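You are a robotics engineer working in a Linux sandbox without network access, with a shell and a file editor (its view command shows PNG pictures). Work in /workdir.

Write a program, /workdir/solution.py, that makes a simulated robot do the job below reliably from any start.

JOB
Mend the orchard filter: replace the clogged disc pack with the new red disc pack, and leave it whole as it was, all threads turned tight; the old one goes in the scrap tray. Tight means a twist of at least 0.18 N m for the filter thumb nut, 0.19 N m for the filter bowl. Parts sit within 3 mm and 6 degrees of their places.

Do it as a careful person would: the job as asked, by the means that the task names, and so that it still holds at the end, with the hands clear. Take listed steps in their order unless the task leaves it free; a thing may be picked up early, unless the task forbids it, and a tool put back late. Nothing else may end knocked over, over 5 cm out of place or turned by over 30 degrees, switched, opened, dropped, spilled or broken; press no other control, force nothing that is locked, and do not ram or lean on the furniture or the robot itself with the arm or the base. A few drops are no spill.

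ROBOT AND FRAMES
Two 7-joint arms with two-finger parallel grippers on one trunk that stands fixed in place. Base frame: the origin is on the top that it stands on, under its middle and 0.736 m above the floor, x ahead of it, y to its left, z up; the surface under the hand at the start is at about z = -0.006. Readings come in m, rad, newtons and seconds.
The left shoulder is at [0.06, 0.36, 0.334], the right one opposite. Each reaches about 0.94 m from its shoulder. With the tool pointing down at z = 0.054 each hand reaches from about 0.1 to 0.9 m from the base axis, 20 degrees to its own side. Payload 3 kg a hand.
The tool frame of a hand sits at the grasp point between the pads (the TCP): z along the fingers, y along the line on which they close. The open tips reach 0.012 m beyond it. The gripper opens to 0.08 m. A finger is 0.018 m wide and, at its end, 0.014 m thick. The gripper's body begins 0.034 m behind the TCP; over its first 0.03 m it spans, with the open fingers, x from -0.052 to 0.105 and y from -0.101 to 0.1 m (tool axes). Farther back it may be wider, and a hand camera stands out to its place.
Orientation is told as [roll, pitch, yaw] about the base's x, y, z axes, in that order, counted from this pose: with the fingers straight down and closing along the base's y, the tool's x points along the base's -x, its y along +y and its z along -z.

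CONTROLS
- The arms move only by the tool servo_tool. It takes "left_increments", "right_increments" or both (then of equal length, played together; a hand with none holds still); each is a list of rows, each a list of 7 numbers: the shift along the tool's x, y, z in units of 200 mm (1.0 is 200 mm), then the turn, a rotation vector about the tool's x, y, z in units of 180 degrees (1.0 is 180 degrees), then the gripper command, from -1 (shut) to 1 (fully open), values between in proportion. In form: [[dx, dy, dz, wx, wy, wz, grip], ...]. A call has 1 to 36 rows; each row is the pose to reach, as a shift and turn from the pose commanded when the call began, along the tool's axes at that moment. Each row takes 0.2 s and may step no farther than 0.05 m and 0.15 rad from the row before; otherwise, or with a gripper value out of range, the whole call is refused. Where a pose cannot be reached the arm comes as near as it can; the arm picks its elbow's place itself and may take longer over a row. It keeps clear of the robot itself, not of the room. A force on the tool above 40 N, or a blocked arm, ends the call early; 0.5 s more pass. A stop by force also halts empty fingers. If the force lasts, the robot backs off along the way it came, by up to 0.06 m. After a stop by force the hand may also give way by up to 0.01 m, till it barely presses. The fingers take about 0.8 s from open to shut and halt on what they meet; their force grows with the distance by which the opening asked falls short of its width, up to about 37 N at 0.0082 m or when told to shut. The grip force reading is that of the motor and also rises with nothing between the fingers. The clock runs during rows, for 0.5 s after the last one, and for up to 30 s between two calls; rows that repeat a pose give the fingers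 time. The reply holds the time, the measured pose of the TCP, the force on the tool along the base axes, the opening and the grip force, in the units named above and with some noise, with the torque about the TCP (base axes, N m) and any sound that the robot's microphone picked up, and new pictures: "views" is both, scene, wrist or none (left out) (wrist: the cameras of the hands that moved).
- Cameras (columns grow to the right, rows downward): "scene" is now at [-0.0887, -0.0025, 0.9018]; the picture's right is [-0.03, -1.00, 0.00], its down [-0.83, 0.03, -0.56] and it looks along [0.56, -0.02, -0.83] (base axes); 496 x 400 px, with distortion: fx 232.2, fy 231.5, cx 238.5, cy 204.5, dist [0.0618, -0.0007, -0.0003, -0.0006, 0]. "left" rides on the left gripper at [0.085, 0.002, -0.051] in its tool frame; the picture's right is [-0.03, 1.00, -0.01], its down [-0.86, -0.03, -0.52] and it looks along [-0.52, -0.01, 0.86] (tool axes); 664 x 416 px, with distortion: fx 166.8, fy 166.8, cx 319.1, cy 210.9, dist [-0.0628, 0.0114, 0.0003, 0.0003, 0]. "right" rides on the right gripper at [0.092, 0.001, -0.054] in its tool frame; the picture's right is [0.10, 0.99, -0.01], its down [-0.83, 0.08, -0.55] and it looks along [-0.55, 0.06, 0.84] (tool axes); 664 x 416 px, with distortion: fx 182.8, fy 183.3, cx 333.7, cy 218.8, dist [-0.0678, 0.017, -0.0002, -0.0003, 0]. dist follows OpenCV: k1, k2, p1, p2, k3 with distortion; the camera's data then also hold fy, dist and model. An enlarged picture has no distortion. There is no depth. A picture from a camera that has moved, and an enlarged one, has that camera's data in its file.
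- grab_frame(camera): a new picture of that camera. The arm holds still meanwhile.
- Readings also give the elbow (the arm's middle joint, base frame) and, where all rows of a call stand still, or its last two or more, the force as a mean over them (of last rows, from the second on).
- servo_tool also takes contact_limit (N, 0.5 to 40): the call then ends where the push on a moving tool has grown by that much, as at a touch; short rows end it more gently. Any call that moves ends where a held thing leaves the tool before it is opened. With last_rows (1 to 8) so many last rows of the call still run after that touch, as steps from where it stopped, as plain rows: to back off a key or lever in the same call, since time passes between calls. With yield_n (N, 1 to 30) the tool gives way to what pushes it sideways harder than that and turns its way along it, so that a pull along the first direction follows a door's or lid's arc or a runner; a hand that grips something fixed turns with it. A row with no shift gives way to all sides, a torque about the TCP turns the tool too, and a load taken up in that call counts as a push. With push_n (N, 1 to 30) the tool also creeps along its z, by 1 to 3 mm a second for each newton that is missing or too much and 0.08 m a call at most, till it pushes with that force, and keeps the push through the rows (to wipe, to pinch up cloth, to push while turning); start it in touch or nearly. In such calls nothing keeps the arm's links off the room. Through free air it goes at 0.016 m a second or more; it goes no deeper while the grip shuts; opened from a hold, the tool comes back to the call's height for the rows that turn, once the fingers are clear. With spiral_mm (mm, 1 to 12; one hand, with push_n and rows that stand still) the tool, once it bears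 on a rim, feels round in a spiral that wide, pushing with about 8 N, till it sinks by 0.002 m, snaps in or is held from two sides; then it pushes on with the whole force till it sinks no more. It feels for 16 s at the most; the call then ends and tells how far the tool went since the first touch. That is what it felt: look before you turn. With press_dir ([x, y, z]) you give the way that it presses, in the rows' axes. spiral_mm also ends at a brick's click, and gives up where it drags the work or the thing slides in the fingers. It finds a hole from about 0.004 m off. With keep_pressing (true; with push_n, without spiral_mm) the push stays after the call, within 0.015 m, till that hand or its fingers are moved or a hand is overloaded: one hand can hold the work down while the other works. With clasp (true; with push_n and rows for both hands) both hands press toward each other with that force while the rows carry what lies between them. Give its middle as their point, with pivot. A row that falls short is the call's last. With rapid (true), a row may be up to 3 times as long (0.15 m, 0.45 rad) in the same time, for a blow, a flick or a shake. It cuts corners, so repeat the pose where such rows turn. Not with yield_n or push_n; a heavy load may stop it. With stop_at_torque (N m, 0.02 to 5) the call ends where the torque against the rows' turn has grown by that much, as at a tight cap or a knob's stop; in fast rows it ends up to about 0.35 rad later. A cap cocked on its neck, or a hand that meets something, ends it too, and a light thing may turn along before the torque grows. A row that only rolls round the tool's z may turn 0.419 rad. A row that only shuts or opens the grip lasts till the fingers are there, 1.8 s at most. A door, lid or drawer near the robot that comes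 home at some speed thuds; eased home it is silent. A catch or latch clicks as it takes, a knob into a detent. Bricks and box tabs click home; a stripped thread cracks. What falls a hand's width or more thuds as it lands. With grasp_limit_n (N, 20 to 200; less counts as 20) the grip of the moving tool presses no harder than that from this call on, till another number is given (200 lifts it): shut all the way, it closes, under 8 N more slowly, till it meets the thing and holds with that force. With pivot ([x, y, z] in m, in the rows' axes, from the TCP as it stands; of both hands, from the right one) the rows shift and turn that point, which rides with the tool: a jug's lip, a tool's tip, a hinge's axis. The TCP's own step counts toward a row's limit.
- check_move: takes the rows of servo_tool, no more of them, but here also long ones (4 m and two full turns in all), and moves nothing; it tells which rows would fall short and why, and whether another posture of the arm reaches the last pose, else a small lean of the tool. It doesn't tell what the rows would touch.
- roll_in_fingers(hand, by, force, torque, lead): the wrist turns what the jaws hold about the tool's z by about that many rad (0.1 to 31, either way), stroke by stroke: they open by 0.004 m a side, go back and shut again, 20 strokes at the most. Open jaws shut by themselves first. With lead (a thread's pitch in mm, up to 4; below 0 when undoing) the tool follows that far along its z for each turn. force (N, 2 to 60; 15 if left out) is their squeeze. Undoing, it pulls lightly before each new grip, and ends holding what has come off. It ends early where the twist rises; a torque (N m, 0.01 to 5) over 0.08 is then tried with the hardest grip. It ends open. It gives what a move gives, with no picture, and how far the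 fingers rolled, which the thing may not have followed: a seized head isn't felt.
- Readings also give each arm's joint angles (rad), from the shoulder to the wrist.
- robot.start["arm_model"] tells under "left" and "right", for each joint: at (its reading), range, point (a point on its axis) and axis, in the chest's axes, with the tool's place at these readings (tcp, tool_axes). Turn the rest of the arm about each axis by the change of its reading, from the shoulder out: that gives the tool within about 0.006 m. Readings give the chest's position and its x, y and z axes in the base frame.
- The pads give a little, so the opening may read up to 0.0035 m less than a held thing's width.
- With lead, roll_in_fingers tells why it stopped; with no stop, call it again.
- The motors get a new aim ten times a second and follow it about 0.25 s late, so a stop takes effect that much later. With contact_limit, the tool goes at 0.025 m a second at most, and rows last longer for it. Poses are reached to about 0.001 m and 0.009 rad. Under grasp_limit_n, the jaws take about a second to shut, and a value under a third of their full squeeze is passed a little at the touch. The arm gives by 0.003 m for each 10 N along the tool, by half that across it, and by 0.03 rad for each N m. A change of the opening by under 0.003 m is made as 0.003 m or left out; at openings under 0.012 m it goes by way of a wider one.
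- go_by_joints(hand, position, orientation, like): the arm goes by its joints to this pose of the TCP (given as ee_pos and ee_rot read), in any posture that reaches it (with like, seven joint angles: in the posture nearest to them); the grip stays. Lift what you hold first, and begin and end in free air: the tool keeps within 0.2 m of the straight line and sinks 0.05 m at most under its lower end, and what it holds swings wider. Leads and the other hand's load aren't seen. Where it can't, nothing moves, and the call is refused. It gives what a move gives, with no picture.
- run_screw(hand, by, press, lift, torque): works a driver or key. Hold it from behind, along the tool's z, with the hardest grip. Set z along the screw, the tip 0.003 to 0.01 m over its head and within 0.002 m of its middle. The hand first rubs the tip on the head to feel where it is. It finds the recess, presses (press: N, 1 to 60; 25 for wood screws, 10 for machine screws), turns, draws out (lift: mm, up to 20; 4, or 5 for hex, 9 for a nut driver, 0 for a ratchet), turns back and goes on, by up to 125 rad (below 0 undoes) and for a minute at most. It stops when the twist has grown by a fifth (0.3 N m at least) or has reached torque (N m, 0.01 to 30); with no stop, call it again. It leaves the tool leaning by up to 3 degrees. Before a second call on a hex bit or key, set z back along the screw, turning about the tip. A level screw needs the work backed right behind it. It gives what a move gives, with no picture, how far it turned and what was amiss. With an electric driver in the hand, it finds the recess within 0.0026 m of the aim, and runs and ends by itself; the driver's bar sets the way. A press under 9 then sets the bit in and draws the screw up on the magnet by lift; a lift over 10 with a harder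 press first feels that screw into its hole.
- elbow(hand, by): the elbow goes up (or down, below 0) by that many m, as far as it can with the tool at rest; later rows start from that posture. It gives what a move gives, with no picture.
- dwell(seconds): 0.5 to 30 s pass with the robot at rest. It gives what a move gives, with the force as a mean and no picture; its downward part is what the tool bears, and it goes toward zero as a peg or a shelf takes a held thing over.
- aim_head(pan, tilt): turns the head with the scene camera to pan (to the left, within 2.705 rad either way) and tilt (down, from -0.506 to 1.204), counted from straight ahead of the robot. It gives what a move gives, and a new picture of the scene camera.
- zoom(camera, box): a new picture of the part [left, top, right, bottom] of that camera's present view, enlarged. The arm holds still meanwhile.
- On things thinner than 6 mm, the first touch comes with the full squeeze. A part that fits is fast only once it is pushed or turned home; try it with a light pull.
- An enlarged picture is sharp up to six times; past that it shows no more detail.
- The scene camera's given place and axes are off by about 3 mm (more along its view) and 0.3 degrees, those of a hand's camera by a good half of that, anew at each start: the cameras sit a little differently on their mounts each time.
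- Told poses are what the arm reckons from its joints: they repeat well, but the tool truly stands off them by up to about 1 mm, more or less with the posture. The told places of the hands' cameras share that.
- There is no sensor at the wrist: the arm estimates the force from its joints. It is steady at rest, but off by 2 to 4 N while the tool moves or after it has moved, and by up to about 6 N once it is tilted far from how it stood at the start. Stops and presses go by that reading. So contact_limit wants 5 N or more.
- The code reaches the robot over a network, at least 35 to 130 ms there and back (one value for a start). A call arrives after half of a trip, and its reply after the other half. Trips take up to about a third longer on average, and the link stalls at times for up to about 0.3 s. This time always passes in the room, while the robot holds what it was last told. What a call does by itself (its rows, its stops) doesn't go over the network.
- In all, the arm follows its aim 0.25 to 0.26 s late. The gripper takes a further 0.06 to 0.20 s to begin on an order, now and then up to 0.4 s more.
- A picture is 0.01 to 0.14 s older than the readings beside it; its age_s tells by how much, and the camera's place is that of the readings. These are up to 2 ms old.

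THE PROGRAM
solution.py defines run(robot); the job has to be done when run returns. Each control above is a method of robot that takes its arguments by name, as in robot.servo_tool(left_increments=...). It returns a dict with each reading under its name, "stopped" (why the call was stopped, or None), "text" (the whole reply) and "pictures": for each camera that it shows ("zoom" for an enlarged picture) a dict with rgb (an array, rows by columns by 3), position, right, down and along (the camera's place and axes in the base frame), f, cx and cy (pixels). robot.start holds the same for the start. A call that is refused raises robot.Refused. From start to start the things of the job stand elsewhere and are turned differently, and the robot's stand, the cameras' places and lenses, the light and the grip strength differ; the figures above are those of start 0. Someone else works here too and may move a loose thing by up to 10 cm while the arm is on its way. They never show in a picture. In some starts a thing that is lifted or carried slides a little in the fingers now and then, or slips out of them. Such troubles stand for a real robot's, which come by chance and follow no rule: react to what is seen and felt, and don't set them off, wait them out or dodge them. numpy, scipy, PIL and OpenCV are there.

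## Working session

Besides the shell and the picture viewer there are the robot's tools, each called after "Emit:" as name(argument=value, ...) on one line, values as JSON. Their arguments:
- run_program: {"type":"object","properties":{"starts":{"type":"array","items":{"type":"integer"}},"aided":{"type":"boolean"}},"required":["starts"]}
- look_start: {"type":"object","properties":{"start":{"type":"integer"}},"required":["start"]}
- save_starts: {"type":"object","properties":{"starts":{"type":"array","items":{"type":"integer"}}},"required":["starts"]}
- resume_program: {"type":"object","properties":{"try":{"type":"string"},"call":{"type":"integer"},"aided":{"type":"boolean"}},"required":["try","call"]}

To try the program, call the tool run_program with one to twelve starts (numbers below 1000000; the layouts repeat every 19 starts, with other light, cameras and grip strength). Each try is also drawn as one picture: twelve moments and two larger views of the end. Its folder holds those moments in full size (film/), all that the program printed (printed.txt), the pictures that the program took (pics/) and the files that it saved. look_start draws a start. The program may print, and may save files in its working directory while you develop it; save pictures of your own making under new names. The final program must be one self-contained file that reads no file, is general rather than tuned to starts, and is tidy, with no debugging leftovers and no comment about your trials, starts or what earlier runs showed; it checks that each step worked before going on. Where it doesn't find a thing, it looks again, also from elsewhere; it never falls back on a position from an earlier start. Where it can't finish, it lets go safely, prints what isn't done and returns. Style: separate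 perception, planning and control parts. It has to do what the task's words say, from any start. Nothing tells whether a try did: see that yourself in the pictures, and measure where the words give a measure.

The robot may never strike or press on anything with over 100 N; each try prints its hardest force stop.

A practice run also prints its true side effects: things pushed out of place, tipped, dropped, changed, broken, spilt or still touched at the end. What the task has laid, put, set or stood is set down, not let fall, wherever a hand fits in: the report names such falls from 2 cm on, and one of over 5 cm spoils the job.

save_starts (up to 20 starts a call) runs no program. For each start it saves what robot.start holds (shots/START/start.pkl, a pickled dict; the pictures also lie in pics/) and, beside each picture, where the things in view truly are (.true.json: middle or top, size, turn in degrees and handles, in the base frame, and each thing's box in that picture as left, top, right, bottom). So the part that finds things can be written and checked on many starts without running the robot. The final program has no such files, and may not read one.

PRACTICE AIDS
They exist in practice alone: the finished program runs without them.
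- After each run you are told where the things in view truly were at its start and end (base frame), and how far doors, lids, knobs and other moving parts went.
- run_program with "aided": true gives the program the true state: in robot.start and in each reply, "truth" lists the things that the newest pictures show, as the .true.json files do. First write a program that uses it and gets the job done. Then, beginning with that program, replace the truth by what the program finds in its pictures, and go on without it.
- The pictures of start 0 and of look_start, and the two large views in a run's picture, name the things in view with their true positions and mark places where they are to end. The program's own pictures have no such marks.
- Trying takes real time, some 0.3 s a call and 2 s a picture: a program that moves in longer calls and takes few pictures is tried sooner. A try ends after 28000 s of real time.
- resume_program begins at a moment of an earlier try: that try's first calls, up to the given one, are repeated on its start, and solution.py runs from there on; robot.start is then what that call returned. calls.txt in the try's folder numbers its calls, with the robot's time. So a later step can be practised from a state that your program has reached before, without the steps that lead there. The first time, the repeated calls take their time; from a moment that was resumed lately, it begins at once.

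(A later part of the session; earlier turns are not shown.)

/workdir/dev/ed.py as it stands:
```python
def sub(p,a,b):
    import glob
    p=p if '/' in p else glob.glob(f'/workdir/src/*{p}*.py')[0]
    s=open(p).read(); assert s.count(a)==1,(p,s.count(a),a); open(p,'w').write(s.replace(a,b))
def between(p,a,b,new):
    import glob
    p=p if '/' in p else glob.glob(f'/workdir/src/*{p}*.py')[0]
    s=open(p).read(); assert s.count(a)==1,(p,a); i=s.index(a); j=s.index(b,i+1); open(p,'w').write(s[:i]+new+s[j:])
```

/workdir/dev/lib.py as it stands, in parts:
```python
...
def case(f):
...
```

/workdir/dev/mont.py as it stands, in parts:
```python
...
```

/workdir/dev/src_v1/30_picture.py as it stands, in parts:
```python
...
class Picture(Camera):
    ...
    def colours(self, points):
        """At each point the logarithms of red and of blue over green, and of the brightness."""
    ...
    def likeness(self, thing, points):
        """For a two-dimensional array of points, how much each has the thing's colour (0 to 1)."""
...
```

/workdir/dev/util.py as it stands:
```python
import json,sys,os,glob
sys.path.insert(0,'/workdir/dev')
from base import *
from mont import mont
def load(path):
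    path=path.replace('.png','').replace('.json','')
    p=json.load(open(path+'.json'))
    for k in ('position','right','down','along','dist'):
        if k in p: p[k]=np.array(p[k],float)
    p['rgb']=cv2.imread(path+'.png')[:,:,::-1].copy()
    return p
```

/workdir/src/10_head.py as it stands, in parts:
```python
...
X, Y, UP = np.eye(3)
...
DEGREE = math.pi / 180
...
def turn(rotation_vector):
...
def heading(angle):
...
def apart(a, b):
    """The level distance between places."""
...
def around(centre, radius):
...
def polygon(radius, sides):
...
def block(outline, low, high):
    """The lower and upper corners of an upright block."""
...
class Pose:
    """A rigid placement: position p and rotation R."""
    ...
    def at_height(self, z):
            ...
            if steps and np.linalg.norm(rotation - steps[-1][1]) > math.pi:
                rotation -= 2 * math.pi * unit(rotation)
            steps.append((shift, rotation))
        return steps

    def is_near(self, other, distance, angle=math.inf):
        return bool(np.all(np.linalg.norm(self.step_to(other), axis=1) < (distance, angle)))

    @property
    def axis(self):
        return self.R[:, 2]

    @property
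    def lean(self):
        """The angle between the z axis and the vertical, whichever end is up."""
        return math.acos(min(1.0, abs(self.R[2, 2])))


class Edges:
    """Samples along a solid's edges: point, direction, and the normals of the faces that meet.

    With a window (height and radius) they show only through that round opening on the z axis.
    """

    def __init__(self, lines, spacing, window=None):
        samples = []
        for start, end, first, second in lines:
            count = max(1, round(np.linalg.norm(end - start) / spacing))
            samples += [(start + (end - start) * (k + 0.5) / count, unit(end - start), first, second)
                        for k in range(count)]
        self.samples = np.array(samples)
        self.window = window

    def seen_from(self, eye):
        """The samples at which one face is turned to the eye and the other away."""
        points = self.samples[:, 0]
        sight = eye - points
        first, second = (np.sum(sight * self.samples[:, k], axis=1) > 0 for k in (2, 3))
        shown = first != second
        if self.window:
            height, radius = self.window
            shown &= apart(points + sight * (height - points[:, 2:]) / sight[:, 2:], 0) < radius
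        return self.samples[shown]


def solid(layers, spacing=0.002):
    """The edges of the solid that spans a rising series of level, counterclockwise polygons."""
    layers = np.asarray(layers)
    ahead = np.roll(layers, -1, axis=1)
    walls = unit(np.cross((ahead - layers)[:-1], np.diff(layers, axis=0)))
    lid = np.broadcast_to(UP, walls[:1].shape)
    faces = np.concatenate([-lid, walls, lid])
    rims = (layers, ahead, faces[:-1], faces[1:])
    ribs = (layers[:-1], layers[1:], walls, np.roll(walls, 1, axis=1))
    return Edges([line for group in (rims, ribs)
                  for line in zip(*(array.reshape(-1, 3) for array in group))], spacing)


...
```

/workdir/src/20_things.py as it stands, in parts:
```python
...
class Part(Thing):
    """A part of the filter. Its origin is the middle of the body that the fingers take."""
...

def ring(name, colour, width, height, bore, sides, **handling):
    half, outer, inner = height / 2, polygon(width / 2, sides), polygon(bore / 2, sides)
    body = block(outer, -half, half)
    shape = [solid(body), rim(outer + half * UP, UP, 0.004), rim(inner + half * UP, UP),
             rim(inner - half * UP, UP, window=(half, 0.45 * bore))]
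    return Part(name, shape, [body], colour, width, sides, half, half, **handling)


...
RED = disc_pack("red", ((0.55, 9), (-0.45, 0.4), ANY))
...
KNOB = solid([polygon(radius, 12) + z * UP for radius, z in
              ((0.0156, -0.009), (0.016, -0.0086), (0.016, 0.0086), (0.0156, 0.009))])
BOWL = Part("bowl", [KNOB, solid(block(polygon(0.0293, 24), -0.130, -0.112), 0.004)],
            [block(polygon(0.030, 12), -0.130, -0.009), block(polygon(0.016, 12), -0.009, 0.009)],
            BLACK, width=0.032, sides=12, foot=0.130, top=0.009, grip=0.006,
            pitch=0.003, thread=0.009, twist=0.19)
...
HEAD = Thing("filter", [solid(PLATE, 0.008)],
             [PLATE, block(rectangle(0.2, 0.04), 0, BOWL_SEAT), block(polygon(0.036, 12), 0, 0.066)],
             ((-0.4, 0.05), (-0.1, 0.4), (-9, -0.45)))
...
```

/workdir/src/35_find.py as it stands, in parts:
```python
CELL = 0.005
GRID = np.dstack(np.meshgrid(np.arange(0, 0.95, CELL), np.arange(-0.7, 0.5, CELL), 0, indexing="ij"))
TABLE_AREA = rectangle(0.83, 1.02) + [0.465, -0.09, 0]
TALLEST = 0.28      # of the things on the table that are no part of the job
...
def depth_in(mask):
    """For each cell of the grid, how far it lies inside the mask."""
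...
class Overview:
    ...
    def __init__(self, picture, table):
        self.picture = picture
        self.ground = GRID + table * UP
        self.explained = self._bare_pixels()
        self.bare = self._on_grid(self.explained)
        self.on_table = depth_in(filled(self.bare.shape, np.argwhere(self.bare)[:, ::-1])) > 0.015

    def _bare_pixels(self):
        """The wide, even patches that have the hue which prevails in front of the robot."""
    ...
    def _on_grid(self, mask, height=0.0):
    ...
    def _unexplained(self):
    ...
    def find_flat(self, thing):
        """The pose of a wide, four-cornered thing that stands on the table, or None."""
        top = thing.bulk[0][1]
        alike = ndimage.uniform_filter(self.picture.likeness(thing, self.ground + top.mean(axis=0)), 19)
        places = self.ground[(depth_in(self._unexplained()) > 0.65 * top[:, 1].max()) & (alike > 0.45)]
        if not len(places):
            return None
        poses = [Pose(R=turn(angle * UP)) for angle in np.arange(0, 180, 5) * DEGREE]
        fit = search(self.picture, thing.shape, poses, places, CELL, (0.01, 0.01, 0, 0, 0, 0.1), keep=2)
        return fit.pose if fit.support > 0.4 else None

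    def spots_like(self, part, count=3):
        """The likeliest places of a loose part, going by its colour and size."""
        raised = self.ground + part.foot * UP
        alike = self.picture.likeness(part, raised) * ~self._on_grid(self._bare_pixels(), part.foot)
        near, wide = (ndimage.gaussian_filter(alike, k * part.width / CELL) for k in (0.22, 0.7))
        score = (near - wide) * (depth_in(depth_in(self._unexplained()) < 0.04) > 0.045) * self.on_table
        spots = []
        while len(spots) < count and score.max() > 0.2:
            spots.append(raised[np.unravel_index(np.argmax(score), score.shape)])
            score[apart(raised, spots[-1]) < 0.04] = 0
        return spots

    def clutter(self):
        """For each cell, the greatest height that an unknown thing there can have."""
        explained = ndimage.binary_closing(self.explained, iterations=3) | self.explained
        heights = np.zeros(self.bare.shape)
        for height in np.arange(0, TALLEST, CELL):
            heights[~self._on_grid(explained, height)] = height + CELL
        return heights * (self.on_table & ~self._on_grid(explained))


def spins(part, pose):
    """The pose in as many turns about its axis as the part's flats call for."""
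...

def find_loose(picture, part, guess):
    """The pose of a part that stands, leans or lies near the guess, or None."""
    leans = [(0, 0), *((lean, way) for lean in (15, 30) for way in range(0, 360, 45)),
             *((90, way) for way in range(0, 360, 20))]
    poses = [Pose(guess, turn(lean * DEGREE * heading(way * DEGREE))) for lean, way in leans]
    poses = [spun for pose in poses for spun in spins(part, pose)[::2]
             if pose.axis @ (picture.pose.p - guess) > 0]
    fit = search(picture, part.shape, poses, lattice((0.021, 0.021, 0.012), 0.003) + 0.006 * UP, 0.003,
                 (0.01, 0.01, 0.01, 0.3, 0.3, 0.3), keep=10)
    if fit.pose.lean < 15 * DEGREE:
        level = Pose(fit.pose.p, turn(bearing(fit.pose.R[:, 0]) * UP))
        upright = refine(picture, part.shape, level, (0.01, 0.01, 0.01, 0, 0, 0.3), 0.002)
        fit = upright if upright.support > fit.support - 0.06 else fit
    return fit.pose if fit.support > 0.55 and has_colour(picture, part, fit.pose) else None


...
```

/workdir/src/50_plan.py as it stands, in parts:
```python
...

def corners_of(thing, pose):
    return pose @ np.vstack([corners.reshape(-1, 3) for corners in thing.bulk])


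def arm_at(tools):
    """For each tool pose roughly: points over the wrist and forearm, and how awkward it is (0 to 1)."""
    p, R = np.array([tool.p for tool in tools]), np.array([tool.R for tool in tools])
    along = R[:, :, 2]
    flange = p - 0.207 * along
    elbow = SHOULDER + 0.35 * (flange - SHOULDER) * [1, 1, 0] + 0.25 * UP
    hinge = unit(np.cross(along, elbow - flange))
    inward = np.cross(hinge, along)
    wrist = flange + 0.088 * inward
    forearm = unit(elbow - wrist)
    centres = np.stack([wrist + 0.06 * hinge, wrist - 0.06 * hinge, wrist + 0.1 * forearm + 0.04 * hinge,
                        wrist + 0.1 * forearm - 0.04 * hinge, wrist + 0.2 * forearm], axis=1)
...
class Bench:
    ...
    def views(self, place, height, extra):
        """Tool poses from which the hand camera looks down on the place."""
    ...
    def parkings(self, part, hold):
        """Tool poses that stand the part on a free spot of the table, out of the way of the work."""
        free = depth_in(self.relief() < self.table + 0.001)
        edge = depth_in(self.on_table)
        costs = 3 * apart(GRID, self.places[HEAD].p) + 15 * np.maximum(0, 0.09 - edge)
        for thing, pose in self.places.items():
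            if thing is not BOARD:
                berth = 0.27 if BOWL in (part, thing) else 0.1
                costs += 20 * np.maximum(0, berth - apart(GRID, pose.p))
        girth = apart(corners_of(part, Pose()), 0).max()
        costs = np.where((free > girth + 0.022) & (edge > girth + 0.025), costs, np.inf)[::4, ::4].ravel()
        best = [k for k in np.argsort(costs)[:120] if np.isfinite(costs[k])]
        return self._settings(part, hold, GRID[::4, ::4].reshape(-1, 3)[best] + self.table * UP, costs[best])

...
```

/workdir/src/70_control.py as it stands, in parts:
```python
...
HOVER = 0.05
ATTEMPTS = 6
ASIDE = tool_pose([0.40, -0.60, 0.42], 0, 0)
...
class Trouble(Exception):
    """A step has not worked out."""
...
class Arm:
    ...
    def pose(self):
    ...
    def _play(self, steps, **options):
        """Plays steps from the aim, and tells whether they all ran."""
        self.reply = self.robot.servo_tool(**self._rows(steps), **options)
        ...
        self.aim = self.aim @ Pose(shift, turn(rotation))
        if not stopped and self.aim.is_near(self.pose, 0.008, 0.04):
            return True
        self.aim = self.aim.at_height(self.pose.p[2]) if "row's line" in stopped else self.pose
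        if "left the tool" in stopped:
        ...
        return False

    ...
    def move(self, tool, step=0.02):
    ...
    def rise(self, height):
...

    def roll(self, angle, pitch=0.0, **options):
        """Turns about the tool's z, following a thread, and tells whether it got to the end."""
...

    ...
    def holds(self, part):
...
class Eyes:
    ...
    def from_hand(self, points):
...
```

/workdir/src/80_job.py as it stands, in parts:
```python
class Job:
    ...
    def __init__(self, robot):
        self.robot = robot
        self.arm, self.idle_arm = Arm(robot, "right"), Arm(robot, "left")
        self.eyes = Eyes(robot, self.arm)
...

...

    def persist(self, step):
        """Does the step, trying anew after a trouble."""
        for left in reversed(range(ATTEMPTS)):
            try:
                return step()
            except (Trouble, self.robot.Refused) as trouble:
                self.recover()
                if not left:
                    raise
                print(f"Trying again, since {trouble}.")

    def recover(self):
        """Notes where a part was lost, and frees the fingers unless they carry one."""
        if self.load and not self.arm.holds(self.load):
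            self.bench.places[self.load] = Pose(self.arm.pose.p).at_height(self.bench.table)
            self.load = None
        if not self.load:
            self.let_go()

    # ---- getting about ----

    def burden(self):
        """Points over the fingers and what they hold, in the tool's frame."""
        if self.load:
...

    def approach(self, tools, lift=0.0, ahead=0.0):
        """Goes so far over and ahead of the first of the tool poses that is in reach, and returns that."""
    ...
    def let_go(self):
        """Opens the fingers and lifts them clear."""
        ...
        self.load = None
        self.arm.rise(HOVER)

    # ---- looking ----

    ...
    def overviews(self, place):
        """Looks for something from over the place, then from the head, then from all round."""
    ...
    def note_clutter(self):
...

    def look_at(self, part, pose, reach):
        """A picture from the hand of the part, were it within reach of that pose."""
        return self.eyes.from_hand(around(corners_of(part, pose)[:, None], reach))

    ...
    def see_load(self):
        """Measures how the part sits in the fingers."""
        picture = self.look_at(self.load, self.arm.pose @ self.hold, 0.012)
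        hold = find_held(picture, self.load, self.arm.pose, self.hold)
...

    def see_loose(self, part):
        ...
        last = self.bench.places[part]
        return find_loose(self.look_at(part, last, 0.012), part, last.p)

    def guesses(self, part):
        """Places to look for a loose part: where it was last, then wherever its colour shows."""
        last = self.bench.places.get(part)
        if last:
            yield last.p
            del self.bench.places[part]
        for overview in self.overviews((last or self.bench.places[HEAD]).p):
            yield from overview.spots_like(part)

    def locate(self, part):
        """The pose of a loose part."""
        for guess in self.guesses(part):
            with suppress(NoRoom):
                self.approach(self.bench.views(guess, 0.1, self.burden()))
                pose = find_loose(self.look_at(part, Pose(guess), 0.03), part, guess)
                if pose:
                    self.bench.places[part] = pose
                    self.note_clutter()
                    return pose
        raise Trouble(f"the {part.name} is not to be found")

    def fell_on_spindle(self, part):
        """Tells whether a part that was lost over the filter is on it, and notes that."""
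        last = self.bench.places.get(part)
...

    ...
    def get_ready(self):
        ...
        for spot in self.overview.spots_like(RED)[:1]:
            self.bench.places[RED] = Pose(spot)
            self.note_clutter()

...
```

View /workdir/my/show.png

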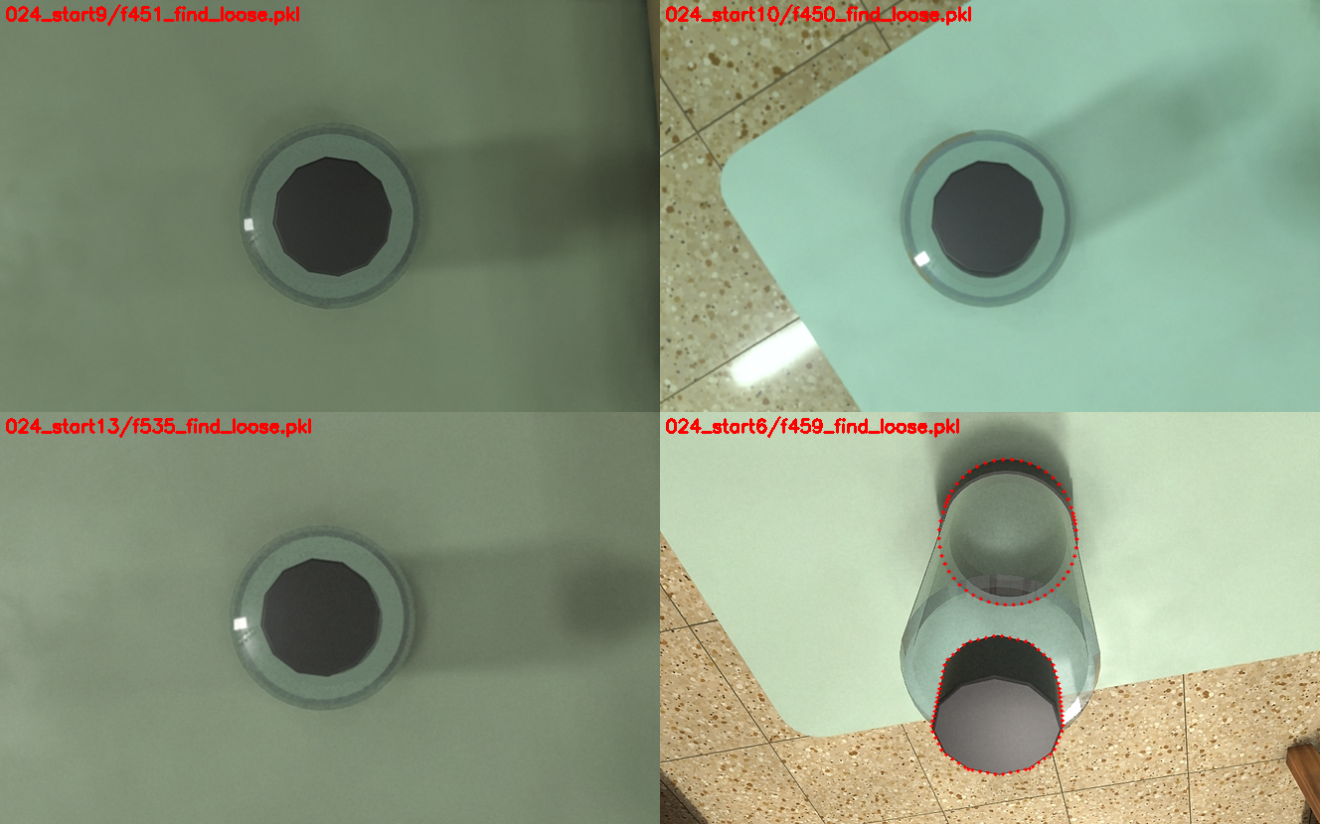

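```bash
cd /workdir && cat > /tmp/t.py <<'EOF'
exec(open('/workdir/dev/lib.py').read())
_s=search
def search(*a,**k):
    f=_s(*a,**k); print('  fit',f.pose.p,f.pose.lean/DEGREE,f.support); global F; F=f; return f
for f in ['runs/024_start9/f451_find_loose.pkl','runs/024_start10/f450_find_loose.pkl','runs/024_start13/f535_find_loose.pkl']:
    n,a,r,t=case(f); print(f,a[2],t['filter bowl']['centre']); find_loose(*a)
    face=polygon(0.35*BOWL.width,16)+BOWL.top*UP
    print(a[0].colours(F.pose@face[None]).mean(axis=(0,1)))
EOF
python3 /tmp/t.py; for s in runs/024_start*; do echo $s $(grep -h " q \[" $s/dev.log | sed 's/.* q \[//; s/\]//' | awk 'BEGIN{a=-9;b=9;c=-9;d=9}{if($1>a)a=$1; if($1<b)b=$1; if($3>c)c=$3; if($3<d)d=$3}END{print "q1",b,a,"q3",d,c}'); done; grep -h -A3 "park bowl" runs/024_start*/dev.log | grep " at " | cut -c1-140
```

```text
runs/024_start9/f451_find_loose.pkl [ 0.7804 -0.2603  0.1297] [0.78, -0.26, 0.069]
  fit [ 0.7805 -0.2604  0.1295] 1.1556222695460785 0.6074662974263366
[-0.0386 -0.0613 -0.8319]
runs/024_start10/f450_find_loose.pkl [ 0.5406 -0.6403  0.1314] [0.542, -0.641, 0.066]
  fit [ 0.5418 -0.6399  0.1279] 1.357378515184479 0.43601428199426334
[-0.1073 -0.0234 -0.8832]
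runs/024_start13/f535_find_loose.pkl [ 0.7594 -0.34    0.128 ] [0.76, -0.34, 0.067]
  fit [ 0.7607 -0.3397  0.128 ] 2.04133508215303 0.5808743350117064
[-0.0232 -0.0586 -0.805 ]
runs/024_start10 q1 -0.4 1. q3 -0.5 0.7
runs/024_start11 q1 -0.3 1.1 q3 -0.7 0.4
runs/024_start12 q1 -0.3 1.2 q3 -0.7 0.6
runs/024_start13 q1 -0.2 1. q3 -0.6 0.5
runs/024_start14 q1 -0.3 0.7 q3 -0.5 0.5
runs/024_start16 q1 -0.2 1. q3 -0.6 0.4
runs/024_start4 q1 -0.2 0.8 q3 -0.4 0.5
runs/024_start5 q1 -0.2 0.9 q3 -0.5 0.6
runs/024_start6 q1 -0.2 0.8 q3 -0.5 0.8
runs/024_start7 q1 -0.2 0.7 q3 -0.4 0.6
runs/024_start8 q1 -0.3 0.6 q3 -0.5 0.5
runs/024_start9 q1 -2.5 2.9 q3 -2.1 2.6
[56 105]    at [ 540. -640.  133.] yaw -30 tilt 0 gaps [58. 58. 12. 12.] q [-0.3  0.3 -0.3  2.2  0.1  0.7 -0.1]
[57 105]    at [ 680. -440.  127.] yaw 0 tilt 0 gaps [74. 74. 74. 55.] q [-0.   0.4 -0.1  1.9  0.   0.8 -0.2]
[52 106]    at [460. 120. 136.] yaw 60 tilt 0 gaps [169. 169. 169. 169.] q [ 1.   0.4 -0.2  1.9  0.1  0.8 -0.2]
[55 100]    at [ 759. -340.  136.] yaw 120 tilt 1 gaps [59. 59. 21. 13.] q [ 0.   0.6 -0.   1.6  0.   0.9 -2.1]
[48 88]    at [ 660. -540.  137.] yaw 60 tilt 0 gaps [24. 16. 16. 16.] q [-0.2  0.4 -0.1  1.9  0.1  0.8 -1.4]
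[55 101]    at [ 780. -320.  140.] yaw 120 tilt 0 gaps [26. 18. 18. 18.] q [ 0.1  0.7 -0.   1.5  0.   1.  -2. ]
[59 111]    at [ 680. -480.  128.] yaw 0 tilt 0 gaps [119.  73.  73.  73.] q [ 0.2  0.5 -0.4  1.9  0.2  0.8 -0.3]
[45 84]    at [220. 220. 136.] yaw 120 tilt -0 gaps [  55.   55.   12. -107.] q [ 0.7  0.4  0.6  2.  -0.4  0.8 -0.6]
[56 103]    at [ 680. -500.  129.] yaw 60 tilt -0 gaps [119. 119.  73.  73.] q [ 0.1  0.5 -0.3  1.9  0.2  0.8 -1.4]
[55 101]    at [240. 200. 127.] yaw 120 tilt -0 gaps [77. 58. 58. 12.] q [ 0.7  0.4  0.6  2.1 -0.3  0.8 -0.6]
[46 90]    at [ 620. -640.  129.] yaw -30 tilt 0 gaps [74. 74. 74. 58.] q [-0.1  0.5 -0.4  1.9  0.2  0.8 -0.1]
[51 99]    at [ 780. -260.  137.] yaw 150 tilt -0 gaps [  12.   12.   12. -116.] q [ 0.2  0.7 -0.1  1.4  0.1  1.  -2.5]
```

View /workdir/runs/024_start10/film.png

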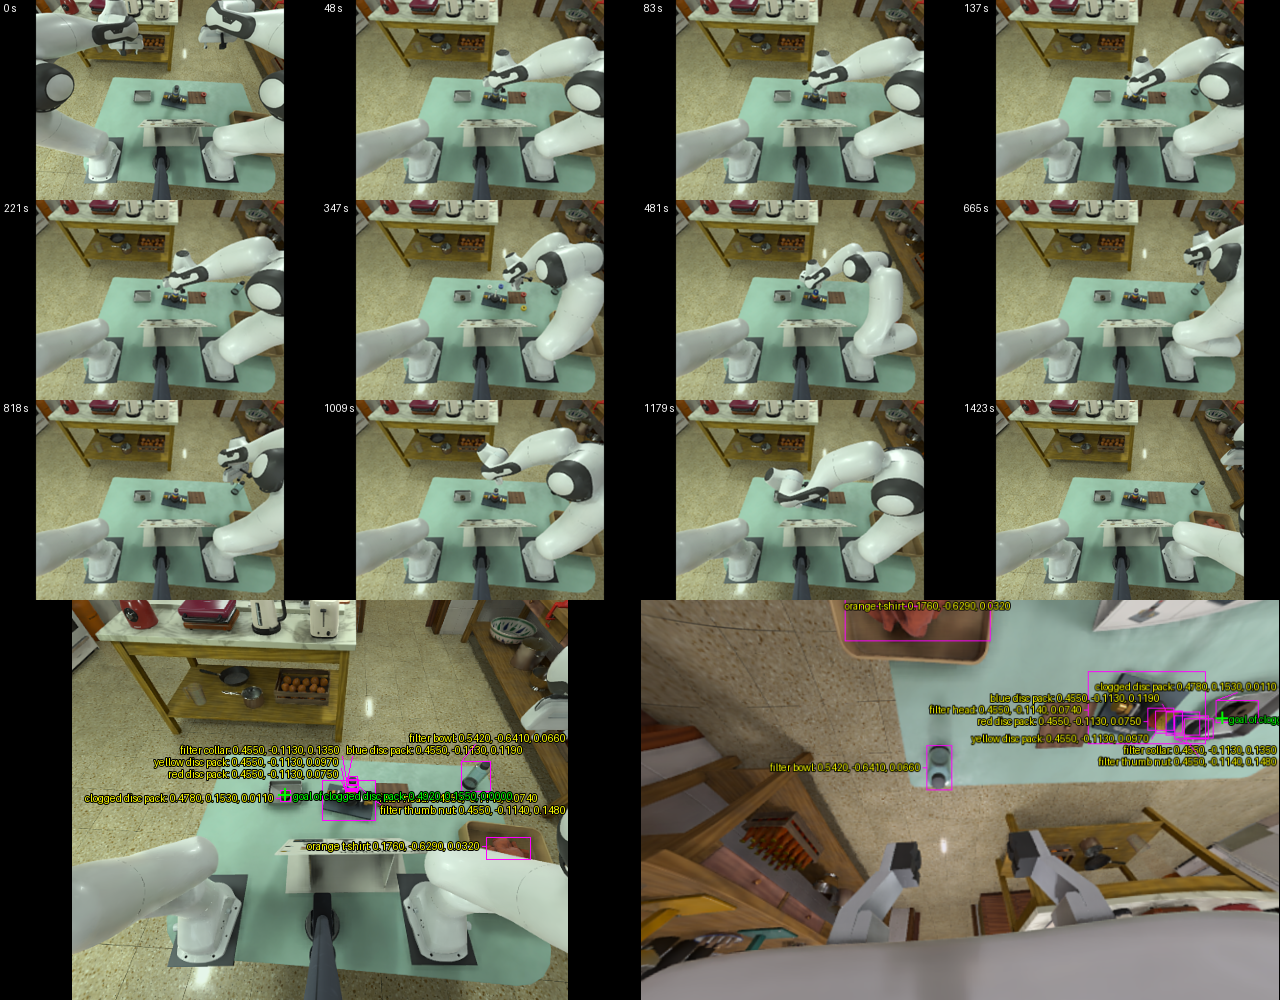

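```bash
cd /workdir && grep -A32 "put_on thumb nut" runs/024_start11/dev.log | head -34| cut -c1-210; echo; grep -A26 "put_on thumb nut" runs/024_start13/dev.log | cut -c1-210
```

```text
[393 562] put_on thumb nut
[395 566]    at [556.  54. 150.] yaw 135 tilt -0 gaps [126. 126. 126. 126.] q [ 0.4  0.4  0.4  1.8 -0.2  0.9 -1.4]
[397 567]    find_upright collar [0.98] off [-0.3 -0.1  0.4] lean 0.0 ERR [-0.1  0.3  0.4] lean 0.0/0 0.1s
[400 569]    find_held thumb nut [0.92] hold [ 0.2 -0.   7.1] tilt 0.0 (was [ 0.3 -0.1  7. ] -0.0) ERR [ 0.3  0.5 -0.4] lean 0.3/0 0.1s
[406 576]     servo_tool stopped in row 6 (right hand): TOUCH z 160.1 F [ 0.4 -1.6 -1.8] Tz 0.06 w 0.028
[408 580] TROUBLE the thumb nut has not taken its thread
[408 580] install thumb nut
[408 580] put_on thumb nut
[410 583]    at [556.  53. 150.] yaw 135 tilt 0 gaps [126. 126. 126. 126.] q [ 0.4  0.4  0.4  1.8 -0.2  0.9 -1.4]
[412 584]    find_upright collar [0.98] off [ 0.1 -0.2  0.4] lean 0.0 ERR [0.3 0.1 0.4] lean 0.0/0 0.1s
[415 586]    find_held thumb nut [0.87] hold [-0.6 -0.1  6.9] tilt 0.2 (was [ 0.2 -0.   7.1] 0.0) ERR [-0.1 -0.3 -0.1] lean 0.2/0 0.1s
[421 593]     servo_tool stopped in row 8 (right hand): TOUCH z 157.3 F [ 0.8 -3.2  1.4] Tz -0.05 w 0.028
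[423 597]     servo_tool stopped in row 2 (right hand): TOUCH z 157.2 F [ 0.4 -1.2 -1.1] Tz 0.0 w 0.028
[426 600] screw_on thumb nut
[429 603]    at [556.  53. 150.] yaw 45 tilt 0 gaps [126. 126. 126. 126.] q [ 0.6  0.4  0.1  1.8 -0.1  0.9 -0.1]
[431 604]    find_upright thumb nut [0.96] off [-0.1 -0.4  2.4] lean 0.0 ERR [ 0.2 -0.1 -0.1] lean 0.0/0 0.2s
[467 680]     servo_tool stopped in row 13 (right hand): the torque grew by the amount asked; the commanded pose is now the measured one z 148.1 F [ 2.1  0.6 -1.4] Tz 0.2 w 0.0282
[479 691]     mean twist 0.030 gf 0
[490 699]     mean twist 0.563 gf 44
[495 704]    at [556.  53. 150.] yaw 45 tilt 0 gaps [126. 126. 126. 126.] q [ 0.6  0.4  0.2  1.8 -0.1  0.9 -0. ]
[497 705]    find_upright thumb nut [0.99] off [-0.1  0.2 -4.6] lean 0.0 ERR [ 0.1  0.2 -0.2] lean 0.0/0 0.1s
[497 705] install bowl
[497 705] pick_up bowl
[500 711]    at [ 667. -392.  221.] yaw 105 tilt 30 gaps [164. 164. 148. 131.] q [ 0.1  0.3 -0.1  2.  -0.7  0.8 -1.3]
[502 711]    find_loose bowl [0.63] off [ 0.  -0.1  0. ] lean 0.0 ERR [ 0.3 -0.2  0.6] lean 0.0/0 1.2s
[504 717]    at [ 680. -440.  127.] yaw 0 tilt 0 gaps [30. 30. 30. 30.] q [ 0.1  0.4 -0.2  1.9  0.1  0.8 -0.2]
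[506 718]    find_loose bowl [0.82] off [-0.5 -0.3 -0.2] lean 0.0 ERR [-0.2 -0.5  0.4] lean 0.0/0 1.3s
[516 730]    find_held bowl [0.83] hold [-1.  -0.1  5.3] tilt -0.1 (was [ 0.5 -0.2  5.2] -0.0) ERR [-0.3 -0.6 -0.5] lean 0.1/0 0.1s
[516 730] put_on bowl
[519 737]    at [555.  52. 182.] yaw 60 tilt -0 gaps [158. 158. 158. 158.] q [ 0.6  0.5  0.2  1.4 -0.1  1.2 -0.3]
[521 738]    find_upright thumb nut [1.0] off [-0.2  0.5 -0.1] lean 0.0 ERR [-0.1  0.4 -0.1] lean 0.0/0 0.1s
[524 740]    find_held bowl [0.82] hold [-0.9 -0.1  5.2] tilt 0.0 (was [-1.  -0.1  5.3] -0.1) ERR [0.  0.5 0.2] lean 0.3/0 0.1s
[528 748]     servo_tool stopped in row 2 (right hand): TOUCH z 191.3 F [-1.5 -1.2  1.3] Tz 0.11 w 0.0309
[530 752]     servo_tool stopped in row 2 (right hand): TOUCH z 190.5 F [-0.4 -1.   0.5] Tz -0.02 w 0.0309

[364 516] put_on thumb nut
[366 519]    at [411. -13. 158.] yaw 75 tilt 0 gaps [126. 126. 112. 104.] q [ 0.6  0.1  0.3  2.2 -0.1  0.8 -0.4]
[368 520]    find_upright collar [0.96] off [ 0.1  0.6 -0.4] lean 0.0 ERR [-0.   0.6  0.1] lean 0.0/0 0.1s
[371 522]    find_held thumb nut [0.93] hold [0.5 0.  7.2] tilt 0.2 (was [0.4 0.  7.3] 0.2) ERR [-0.1  0.3  0.5] lean 0.1/0 0.1s
[377 528]     servo_tool stopped in row 8 (right hand): TOUCH z 164.7 F [ 0.  -0.8  0.7] Tz 0.15 w 0.0292
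[379 532]     servo_tool stopped in row 2 (right hand): TOUCH z 164.3 F [ 0.1 -0.3 -0.1] Tz 0.17 w 0.0292
[382 535] screw_on thumb nut
[385 539]    at [411. -13. 157.] yaw 45 tilt 0 gaps [126. 126. 112. 104.] q [ 0.6  0.   0.2  2.4 -0.   0.7 -0. ]
[387 540]    find_upright thumb nut [0.97] off [0.2 0.1 2.1] lean 0.0 ERR [0.  0.1 0.1] lean 0.0/0 0.1s
[399 556]     servo_tool stopped in row 4 (right hand): the torque grew by the amount asked; the commanded pose is now the measured one z 163.5 F [ 0.3 -1.7  0.5] Tz 0.12 w 0.0292
[419 604]     servo_tool stopped in row 12 (right hand): the torque grew by the amount asked; the commanded pose is now the measured one z 157.6 F [-0.7 -1.6  0.4] Tz 0.01 w 0.0281
[431 614]     mean twist 0.083 gf 0
[442 623]     mean twist 0.105 gf 40
[446 629]     servo_tool stopped in row 3 (right hand): the torque grew by the amount asked; the commanded pose is now the measured one z 157.3 F [-0.9 -1.1  0.6] Tz -0.02 w 0.0284
[458 638]     mean twist 0.052 gf 0
[469 647]     mean twist 0.074 gf 40
[473 654]     servo_tool stopped in row 8 (right hand): the torque grew by the amount asked; the commanded pose is now the measured one z 156.6 F [ 0.4 -0.8  0.2] Tz 0.12 w 0.0292
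[485 664]     mean twist 0.021 gf 0
[496 672]     mean twist 0.001 gf 40
[500 678]     servo_tool stopped in row 7 (right hand): the torque grew by the amount asked; the commanded pose is now the measured one z 156.0 F [-0.2 -0.9  0.9] Tz 0.13 w 0.0284
[512 688]     mean twist -0.005 gf 0
[523 696]     mean twist 0.486 gf 40
[528 702]    at [411. -13. 157.] yaw 45 tilt 0 gaps [126. 126. 112. 104.] q [ 0.3  0.   0.4  2.4 -0.   0.7  0. ]
[530 702]    find_upright thumb nut [0.98] off [ 0.2 -0.1 -5.2] lean 0.0 ERR [ 0.2 -0.1  0.8] lean 0.0/0 0.1s
[530 702] install bowl
[530 702] pick_up bowl
[533 708]    at [ 734. -297.  228.] yaw 120 tilt 30 gaps [165. 148. 130. 130.] q [ 0.1  0.4  0.1  1.8 -0.8  0.9 -1.4]
```

```bash
cd /workdir && grep -h -B4 -A12 "TROUBLE a part slipped" runs/024_start{7,14}/dev.log | cut -c1-190; grep -h find_spindle runs/024_start*/dev.log | cut -c1-120
```

```text
[254 386]    find_loose yellow disc pack [0.89] off [-0.3 -0.  -0.1] lean 0.0 ERR [-0.2 -0.   0.6] lean 0.0/0 0.9s
[260 395]    find_held yellow disc pack [0.85] hold [-6.   0.1  6.1] tilt 42.2 (was [-5.7  0.1  6.2] 42.1) ERR [0.4 0.4 0.1] lean 0.2/0 0.1s
[260 395] put_on yellow disc pack
[262 397]     servo_tool stopped in row 5 (right hand): the held thing left the tool; the commanded pose is now the measured one z 84.6 F [ 0.7  1.9 -0.1] Tz -0.07 w 0.0
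[262 397] TROUBLE a part slipped out of the fingers
[264 399] install yellow disc pack
[264 399] pick_up yellow disc pack
[267 402]    at [ 600. -208.   91.] yaw 90 tilt 30 gaps [81. 62. 53. 53.] q [ 0.3  0.5  0.1  2.  -0.7  1.  -0.7]
[269 403]    find_loose yellow disc pack [0.41] NONE 0.7s
[271 406]    at [ 588. -210.  251.] yaw 105 tilt 30 gaps [213. 213. 213. 213.] q [ 0.3  0.2  0.1  2.1 -0.6  1.1 -1. ]
[275 410]    at [ 635. -265.  102.] yaw 90 tilt 30 gaps [104. 104. 104. 104.] q [ 0.2  0.5  0.   1.9 -0.7  0.9 -0.8]
[277 410]    find_loose yellow disc pack [0.85] off [-5.3  8.4  0.3] lean 0.0 ERR [0.7 0.4 0.7] lean 0.0/0 0.7s
[279 413]    at [ 630. -307.   11.] yaw 105 tilt 42 gaps [14. 14.  6. -9.] q [ 0.3  0.6 -0.1  2.  -1.   0.8 -0.7]
[281 414]    find_loose yellow disc pack [0.88] off [-0.3  0.2 -0.5] lean 0.0 ERR [0.4 0.6 0.2] lean 0.0/0 0.9s
[291 426]    find_held yellow disc pack [0.82] hold [-4.5  0.1  5.9] tilt 42.0 (was [-5.4  0.1  5.5] 41.9) ERR [ 0.3  0.4 -0.2] lean 0.2/0 0.1s
[291 426] put_on yellow disc pack
[293 430]    at [500. -52. 100.] yaw 120 tilt 42 gaps [47. 47. 47. 37.] q [ 0.7  0.4  0.3  2.  -0.8  1.3 -0.7]
--
[200 333]    find_loose red disc pack [0.85] off [-8.4  4.7  5.9] lean 0.0 ERR [ 0.6 -0.3  0.2] lean 0.0/0 0.8s
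[202 339]    at [ 582. -275.   23.] yaw -30 tilt 42 gaps [15. 15.  7. -9.] q [ 0.2  0.7 -0.2  1.7  0.5  1.4  0.3]
[204 340]    find_loose red disc pack [0.88] off [ 0.  -0.4 -0.1] lean 0.0 ERR [ 0.6 -0.7  0.1] lean 0.0/0 0.9s
[208 348]     servo_tool stopped in row 3 (right hand): the held thing left the tool; the commanded pose is now the measured one z 72.9 F [-2.1  0.6  2.3] Tz -0.03 w 0.0074
[208 348] TROUBLE a part slipped out of the fingers
[210 350] install red disc pack
[210 350] pick_up red disc pack
[213 356]    at [ 582. -225.   96.] yaw 90 tilt 30 gaps [53. 53. 53. 53.] q [ 0.4  0.5 -0.   2.1 -0.6  0.9 -0.7]
[215 357]    find_loose red disc pack [0.88] off [-8.8 -3.7 19.2] lean 0.0 ERR [-0.   0.   0.4] lean 0.0/0 0.8s
[217 362]    at [ 573. -279.   23.] yaw -15 tilt 42 gaps [22. 12. -0. -0.] q [ 0.2  0.7 -0.2  1.7  0.3  1.4  0.2]
[219 363]    find_loose red disc pack [0.88] off [ 0.1  0.  -0.5] lean 0.0 ERR [ 0.  0. -0.] lean 0.0/0 0.8s
[228 374]    find_held red disc pack [0.82] hold [-5.  -0.   5.5] tilt 42.3 (was [-5.   0.3  5.6] 41.8) ERR [-0.2 -0.6  0.4] lean 0.4/0 0.1s
[228 374] put_on red disc pack
[230 379]    at [476. -82.  83.] yaw 105 tilt 42 gaps [25. 25. 15. 15.] q [ 0.7  0.4  0.2  2.  -0.6  1.4 -0.6]
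[232 380]    find_spindle  [0.77] off [-0.5  0.3  0. ] ERR [-0.3  0.1] 0.1s
[235 382]    find_held red disc pack [0.83] hold [-6.6 -0.   7.4] tilt 42.1 (was [-5.  -0.   5.5] 42.3) ERR [ 0.5 -0.4  0.1] lean 0.2/1 0.1s
[237 388]     servo_tool stopped in row 22 (right hand): TOUCH z 85.1 F [-0.2  2.1  0.5] Tz 0.19 w 0.041
--
[322 485]    find_loose collar [0.74] off [ 0.4 -0.1  0. ] lean 0.0 ERR [ 0.9 -0.6  0.3] lean 0.0/0 0.9s
[332 497]    find_held collar [0.79] hold [-0.4  0.   8.7] tilt 0.3 (was [ 0.3 -0.4  8.8] 0.0) ERR [ 0.9 -0.2  0.5] lean 0.3/0 0.1s
[332 497] put_on collar
[334 499]     servo_tool heard: thud|stopped in row 6 (right hand): the held thing left the tool; the commanded pose is now the measured one z 141.2 F [0.  0.3 0.4] Tz -0.05 w 0.03
[334 499] TROUBLE a part slipped out of the fingers
[336 501] install collar
[336 501] pick_up collar
[339 506]    at [ 615. -103.   96.] yaw -30 tilt 30 gaps [109. 109. 109.  84.] q [ 0.3  0.7 -0.   1.7  0.4  1.2  0.6]
[341 506]    find_loose collar [0.5] NONE 0.7s
[344 514]    at [546. -35. 256.] yaw 120 tilt 30 gaps [212. 212. 204. 204.] q [ 0.5  0.3  0.3  1.9 -0.6  1.2 -1. ]
[348 517]    at [620.   8. 101.] yaw 120 tilt 30 gaps [106.  97.  97.  57.] q [ 0.5  0.7  0.2  1.6 -0.8  1.  -0.9]
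[350 518]    find_loose collar [0.79] off [-7.3  1.9 -0. ] lean 0.0 ERR [-0.3 -0.1  0.2] lean 0.0/0 0.8s
[352 522]    at [638. -33.  10.] yaw 150 tilt 0 gaps [35. 35. 35. 35.] q [ 0.1  0.8  0.5  1.7 -0.5  0.7 -1.8]
[354 522]    find_loose collar [0.76] off [-0.1 -0.3  0.1] lean 0.0 ERR [-0.4 -0.5  0.3] lean 0.0/0 0.9s
[360 530]    find_held collar [0.8] hold [0.4 0.1 9.2] tilt 0.2 (was [-0.1 -0.2  9. ] 0.0) ERR [ 0.4 -1.  -0. ] lean 0.2/0 0.1s
[360 530] put_on collar
[362 535]    at [477. -82. 144.] yaw 30 tilt 0 gaps [115. 115. 115.  99.] q [ 0.3  0.2  0.3  2.2 -0.1  0.8  0.1]
[219 368]    find_spindle  [0.7] off [-0.3  0.2  0. ] ERR [0.  0.8] 0.1s
[252 401]    find_spindle  [0.72] off [-0.1 -0.4  0. ] ERR [ 0.2 -0. ] 0.1s
[228 397]    find_spindle  [0.75] off [0.3 0.6 0. ] ERR [0.2 0.4] 0.1s
[216 352]    find_spindle  [0.7] off [-0.3  0.5  0. ] ERR [-0.4  0.5] 0.1s
[232 380]    find_spindle  [0.77] off [-0.5  0.3  0. ] ERR [-0.3  0.1] 0.1s
[253 407]    find_spindle  [0.71] off [-0.1  0.2  0. ] ERR [-0.  -0.2] 0.1s
[223 367]    find_spindle  [0.77] off [-0.6  0.4  0. ] ERR [ 0.5 -0.8] 0.1s
[196 323]    find_spindle  [0.76] off [-0.3 -0.4 -0. ] ERR [-0.8 -1.6] 0.1s
[223 359]    find_spindle  [0.76] off [-0.5  0.5  0. ] ERR [-0.3  0.2] 0.1s
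[229 359]    find_spindle  [0.65] off [ 0.2  0.2 -0. ] ERR [-0.3 -0.1] 0.1s
[205 337]    find_spindle  [0.69] off [-0.3  0.5  0. ] ERR [-0.4  0.9] 0.1s
[216 360]    find_spindle  [0.74] off [-0.2  0.2 -0. ] ERR [-0.1  0. ] 0.1s
```

```bash
cd /workdir && cat > /tmp/e.py <<'EOF'
exec(open('/workdir/dev/ed.py').read())
sub('head','''    With a window (height and radius) they show only through that round opening on the z axis.
''','''    With a window (height, inner and outer radius) they show only through that zone round the z axis.
''')
sub('head','''            height, radius = self.window
            shown &= apart(points + sight * (height - points[:, 2:]) / sight[:, 2:], 0) < radius
''','''            height, inner, outer = self.window
            radii = apart(points + sight * (height - points[:, 2:]) / sight[:, 2:], 0)
            shown &= (inner <= radii) & (radii <= outer)
''')
sub('things','window=(half, 0.45 * bore))','window=(half, 0, 0.45 * bore))')
sub('head','def solid(layers, spacing=0.002):','def solid(layers, spacing=0.002, window=None):')
sub('head','''for array in group))], spacing)''','''for array in group))], spacing, window)''')
sub('things','''BOWL = Part("bowl", [KNOB, solid(block(polygon(0.0293, 24), -0.130, -0.112), 0.004)],
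''','''SKIRT = solid(block(polygon(0.0293, 24), -0.130, -0.112), 0.004, window=(0, 0.019, math.inf))
BOWL = Part("bowl", [KNOB, SKIRT],
''')
sub('plan','''def corners_of(thing, pose):
    return pose @ np.vstack([corners.reshape(-1, 3) for corners in thing.bulk])


''','')
sub('things','''def ring(name''','''def corners_of(thing, pose):
    return pose @ np.vstack([corners.reshape(-1, 3) for corners in thing.bulk])


def spot_under(part, pose):
    """The place under the part's origin that is level with its lowest point."""
    return pose.at_height(corners_of(part, pose)[:, 2].min()).p


def resting(part, spot, R=np.eye(3)):
    """The pose of a part that is turned so and rests on that spot."""
    return Pose(spot - spot_under(part, Pose(R=R)), R)


def ring(name''')
between('find','    def spots_like','    def clutter','''    def spots_like(self, part, count=3):
        """The spots of the table on which a loose part most likely is, going by colour and size."""
        small = depth_in(depth_in(self._unexplained()) < 0.04) > 0.045
        score = np.zeros(self.bare.shape)
        for height in {part.foot, min(part.foot, part.width)}:
            alike = self.picture.likeness(part, self.ground + height * UP)
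            alike *= ~self._on_grid(self.bare_pixels, height)
            near, wide = (ndimage.gaussian_filter(alike, k * part.width / CELL) for k in (0.22, 0.7))
            score = np.maximum(score, (near - wide) * (small & self.on_table & IN_FRONT))
        spots = []
        while len(spots) < count and score.max() > 0.2:
            spots.append(self.ground[np.unravel_index(np.argmax(score), score.shape)])
            score[apart(self.ground, spots[-1]) < 0.04] = 0
        return spots

''')
sub('find','''        self.explained = self._bare_pixels()
        self.bare = self._on_grid(self.explained)
''','''        self.bare_pixels = self._bare_pixels()
        self.explained = self.bare_pixels.copy()
        self.bare = self._on_grid(self.bare_pixels)
''')
sub('find','''TABLE_AREA = ''','''IN_FRONT = GRID[..., 0] > 0.14      # of the robot's own body
TABLE_AREA = ''')
between('find','def find_loose','    fit = search','''def find_loose(picture, part, spot):
    """The pose of a part that stands, leans or lies near that spot, or None."""
    leans = [lean * DEGREE * heading(way * DEGREE)
             for lean, step in ((0, 360), (15, 45), (30, 45), (60, 30), (90, 15))
             for way in range(0, 360, step)]
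    poses = [resting(part, spot, turn(lean)) for lean in leans]
    poses = [spun for pose in poses for spun in spins(part, pose)[::2]
             if part is BOWL or pose.axis @ (picture.pose.p - pose.p) > 0]
''')
sub('job','''        return find_loose(self.look_at(part, last, 0.012), part, last.p)''','''        return find_loose(self.look_at(part, last), part, spot_under(part, last))''')
sub('job','''    def look_at(self, part, pose, reach):
        """A picture from the hand of the part, were it within reach of that pose."""
        return self.eyes.from_hand(around(corners_of(part, pose)[:, None], reach))''','''    def look_at(self, part, pose):
        """A picture from the hand of the part, if it is at or near that pose."""
        return self.eyes.from_hand(around(corners_of(part, pose)[:, None], 0.012))''')
sub('job','self.arm.pose @ self.hold, 0.012)','self.arm.pose @ self.hold)')
between('job','    def guesses','    def fell_on','''    def guesses(self, part):
        """Spots to look for a loose part: where it was last, then wherever its colour shows."""
        last = self.bench.places.get(part)
        if last:
            yield spot_under(part, last)
            del self.bench.places[part]
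        for overview in self.overviews((last or self.bench.places[HEAD]).at_height(self.bench.table).p):
            yield from overview.spots_like(part)

    def locate(self, part):
        """The pose of a loose part."""
        for spot in self.guesses(part):
            with suppress(NoRoom):
                self.approach(self.bench.views(spot, part.foot + 0.1, self.burden()))
                picture = self.eyes.from_hand(spot + polygon(part.foot + 0.05, 8))
                pose = find_loose(picture, part, spot)
                if pose:
                    self.bench.places[part] = pose
                    self.note_clutter()
                    return pose
        raise Trouble(f"the {part.name} is not to be found")

''')
sub('job','self.bench.places[RED] = Pose(spot)','self.bench.places[RED] = resting(RED, spot)')
between('job','    def persist','    # ---- getting','''    def persist(self, step):
        """Does the step, trying anew after a trouble."""
        for left in reversed(range(ATTEMPTS)):
            try:
                return step()
            except self.troubles as trouble:
                with suppress(*self.troubles):
                    self.recover(trouble)
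                if not left:
                    raise
                print(f"Trying again, since {trouble}.")

    def recover(self, trouble):
        """Notes where a part was lost, and frees the hand unless it carries one."""
        if self.load and not self.arm.holds(self.load):
            self.bench.places[self.load] = resting(self.load, self.arm.pose.at_height(self.bench.table).p)
            self.load = None
        if not self.load:
            self.let_go()
            if isinstance(trouble, NoRoom):
                self.arm.untangle()

''')
sub('job','''        self.robot = robot
        self.arm, self''','''        self.troubles = (Trouble, robot.Refused)
        self.arm, self''')
sub('job','''        self.arm.rise(HOVER)

    # ---- looking''','''        if self.arm.aim.p[2] < TALLEST:
            self.arm.rise(HOVER)

    # ---- looking''')
sub('control','''    def roll(self''','''    def untangle(self):
        """Goes up and then aside by the joints, back into the kind of posture it started in."""
        self.move(self.aim.at_height(ASIDE.p[2]))
        self.reply = self.robot.go_by_joints(hand=self.side, position=ASIDE.p.tolist(), orientation=[0, 0, 0],
                                             like=self.robot.start[f"{self.side}_joint angles"])
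        self.aim = self.pose

    def roll(self''')
sub('control','''        if not stopped and self.aim.is_near(self.pose, 0.008, 0.04):
            return True
''','''        if not stopped and not self.on_aim:
            self.reply = self.robot.dwell(seconds=0.5)
        if not stopped and self.on_aim:
            return True
''')
sub('control','''    @property
    def wrist''','''    @property
    def on_aim(self):
        return self.aim.is_near(self.pose, 0.008, 0.04)

    @property
    def wrist''')
sub('plan','berth = 0.27 if','berth = 0.22 if')
sub('plan','15 * np.maximum(0, 0.09 - edge)','15 * np.maximum(0, 0.11 - edge)')
EOF
python3 /tmp/e.py; grep -n "bench.places\[self.bench.stack.pop" src/80_job.py
cat > /tmp/t.py <<'EOF'
exec(open('/workdir/dev/lib.py').read())
_s=search
def search(*a,**k):
    global F; F=_s(*a,**k); return F
N={'collar':'filter collar','thumb nut':'filter thumb nut','bowl':'filter bowl'}
def one(f):
    n,a,r,t=case(f); part=a[1]; o=t.get(N.get(part.name,part.name))
    t0=time.process_time(); p=find_loose(a[0],part,a[2]-part.foot*UP); t0=time.process_time()-t0
    there=o is not None and apart(np.array(o['centre']),a[2])<0.03
    err=None if p is None or o is None else 1000*np.linalg.norm(p@((part.top-part.foot)/2*UP)-o['centre'])
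    return f,part.name,there,F.support,err,None if p is None else p.lean/DEGREE,o and o['tilt'],t0
from multiprocessing import Pool
import os; print(os.cpu_count())
R=Pool(4).map(one,sorted(glob.glob('runs/024_start*/f*_find_loose.pkl')))
for n in sorted({r[1] for r in R}):
    P=[r for r in R if r[1]==n and r[2]]; Q=[r for r in R if r[1]==n and not r[2]]
    print(n,len(P),'sup',np.sort([r[3] for r in P])[:5],'neg',len(Q),np.sort([r[3] for r in Q])[-3:],'t',np.mean([r[7] for r in P]))
for r in R:
    if (r[2] and (r[4] is None or r[4]>3 or abs(r[5]-min(r[6],180-r[6]))>3)) or (not r[2] and r[5] is not None): print(r)
EOF
time OMP_NUM_THREADS=1 python3 /tmp/t.py
```

```text
258:            self.bench.places[self.bench.stack.pop()] = self.bench.places[HEAD]
2
blue disc pack 24 sup [0.783  0.8176 0.8208 0.822  0.8221] neg 0 [] t 1.318250605875001
bowl 24 sup [0.433  0.631  0.6578 0.6743 0.7159] neg 241 [0.4419 0.4733 0.4804] t 2.6256640648333316
clogged disc pack 12 sup [0.7649 0.8065 0.8251 0.84   0.8431] neg 0 [] t 1.5055003113333303
collar 26 sup [0.7185 0.7275 0.7323 0.7397 0.7438] neg 1 [0.5227] t 1.2672874585000022
red disc pack 30 sup [0.7946 0.8057 0.807  0.8106 0.8125] neg 0 [] t 1.379751769000001
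thumb nut 24 sup [0.9259 0.9369 0.9497 0.9507 0.9525] neg 0 [] t 1.5355523630833334
yellow disc pack 26 sup [0.79   0.8009 0.8043 0.8134 0.8247] neg 1 [0.6719] t 1.3391911994230763
('runs/024_start13/f535_find_loose.pkl', 'bowl', np.True_, 0.7706175365844922, np.float64(8.646466012917704), 6.783261628160065, 0, 2.636646008999989)
('runs/024_start13/f547_find_loose.pkl', 'bowl', np.True_, 0.7159160423835361, np.float64(3.0961314278489014), 2.3606725256407506, 0, 2.5466103770000075)
('runs/024_start5/f428_find_loose.pkl', 'bowl', np.True_, 0.8071491196395713, np.float64(7.180833242613942), 7.094922472462993, 0, 2.387413587999987)
real	7m36.703s
user	14m0.873s
sys	0m46.386s
```

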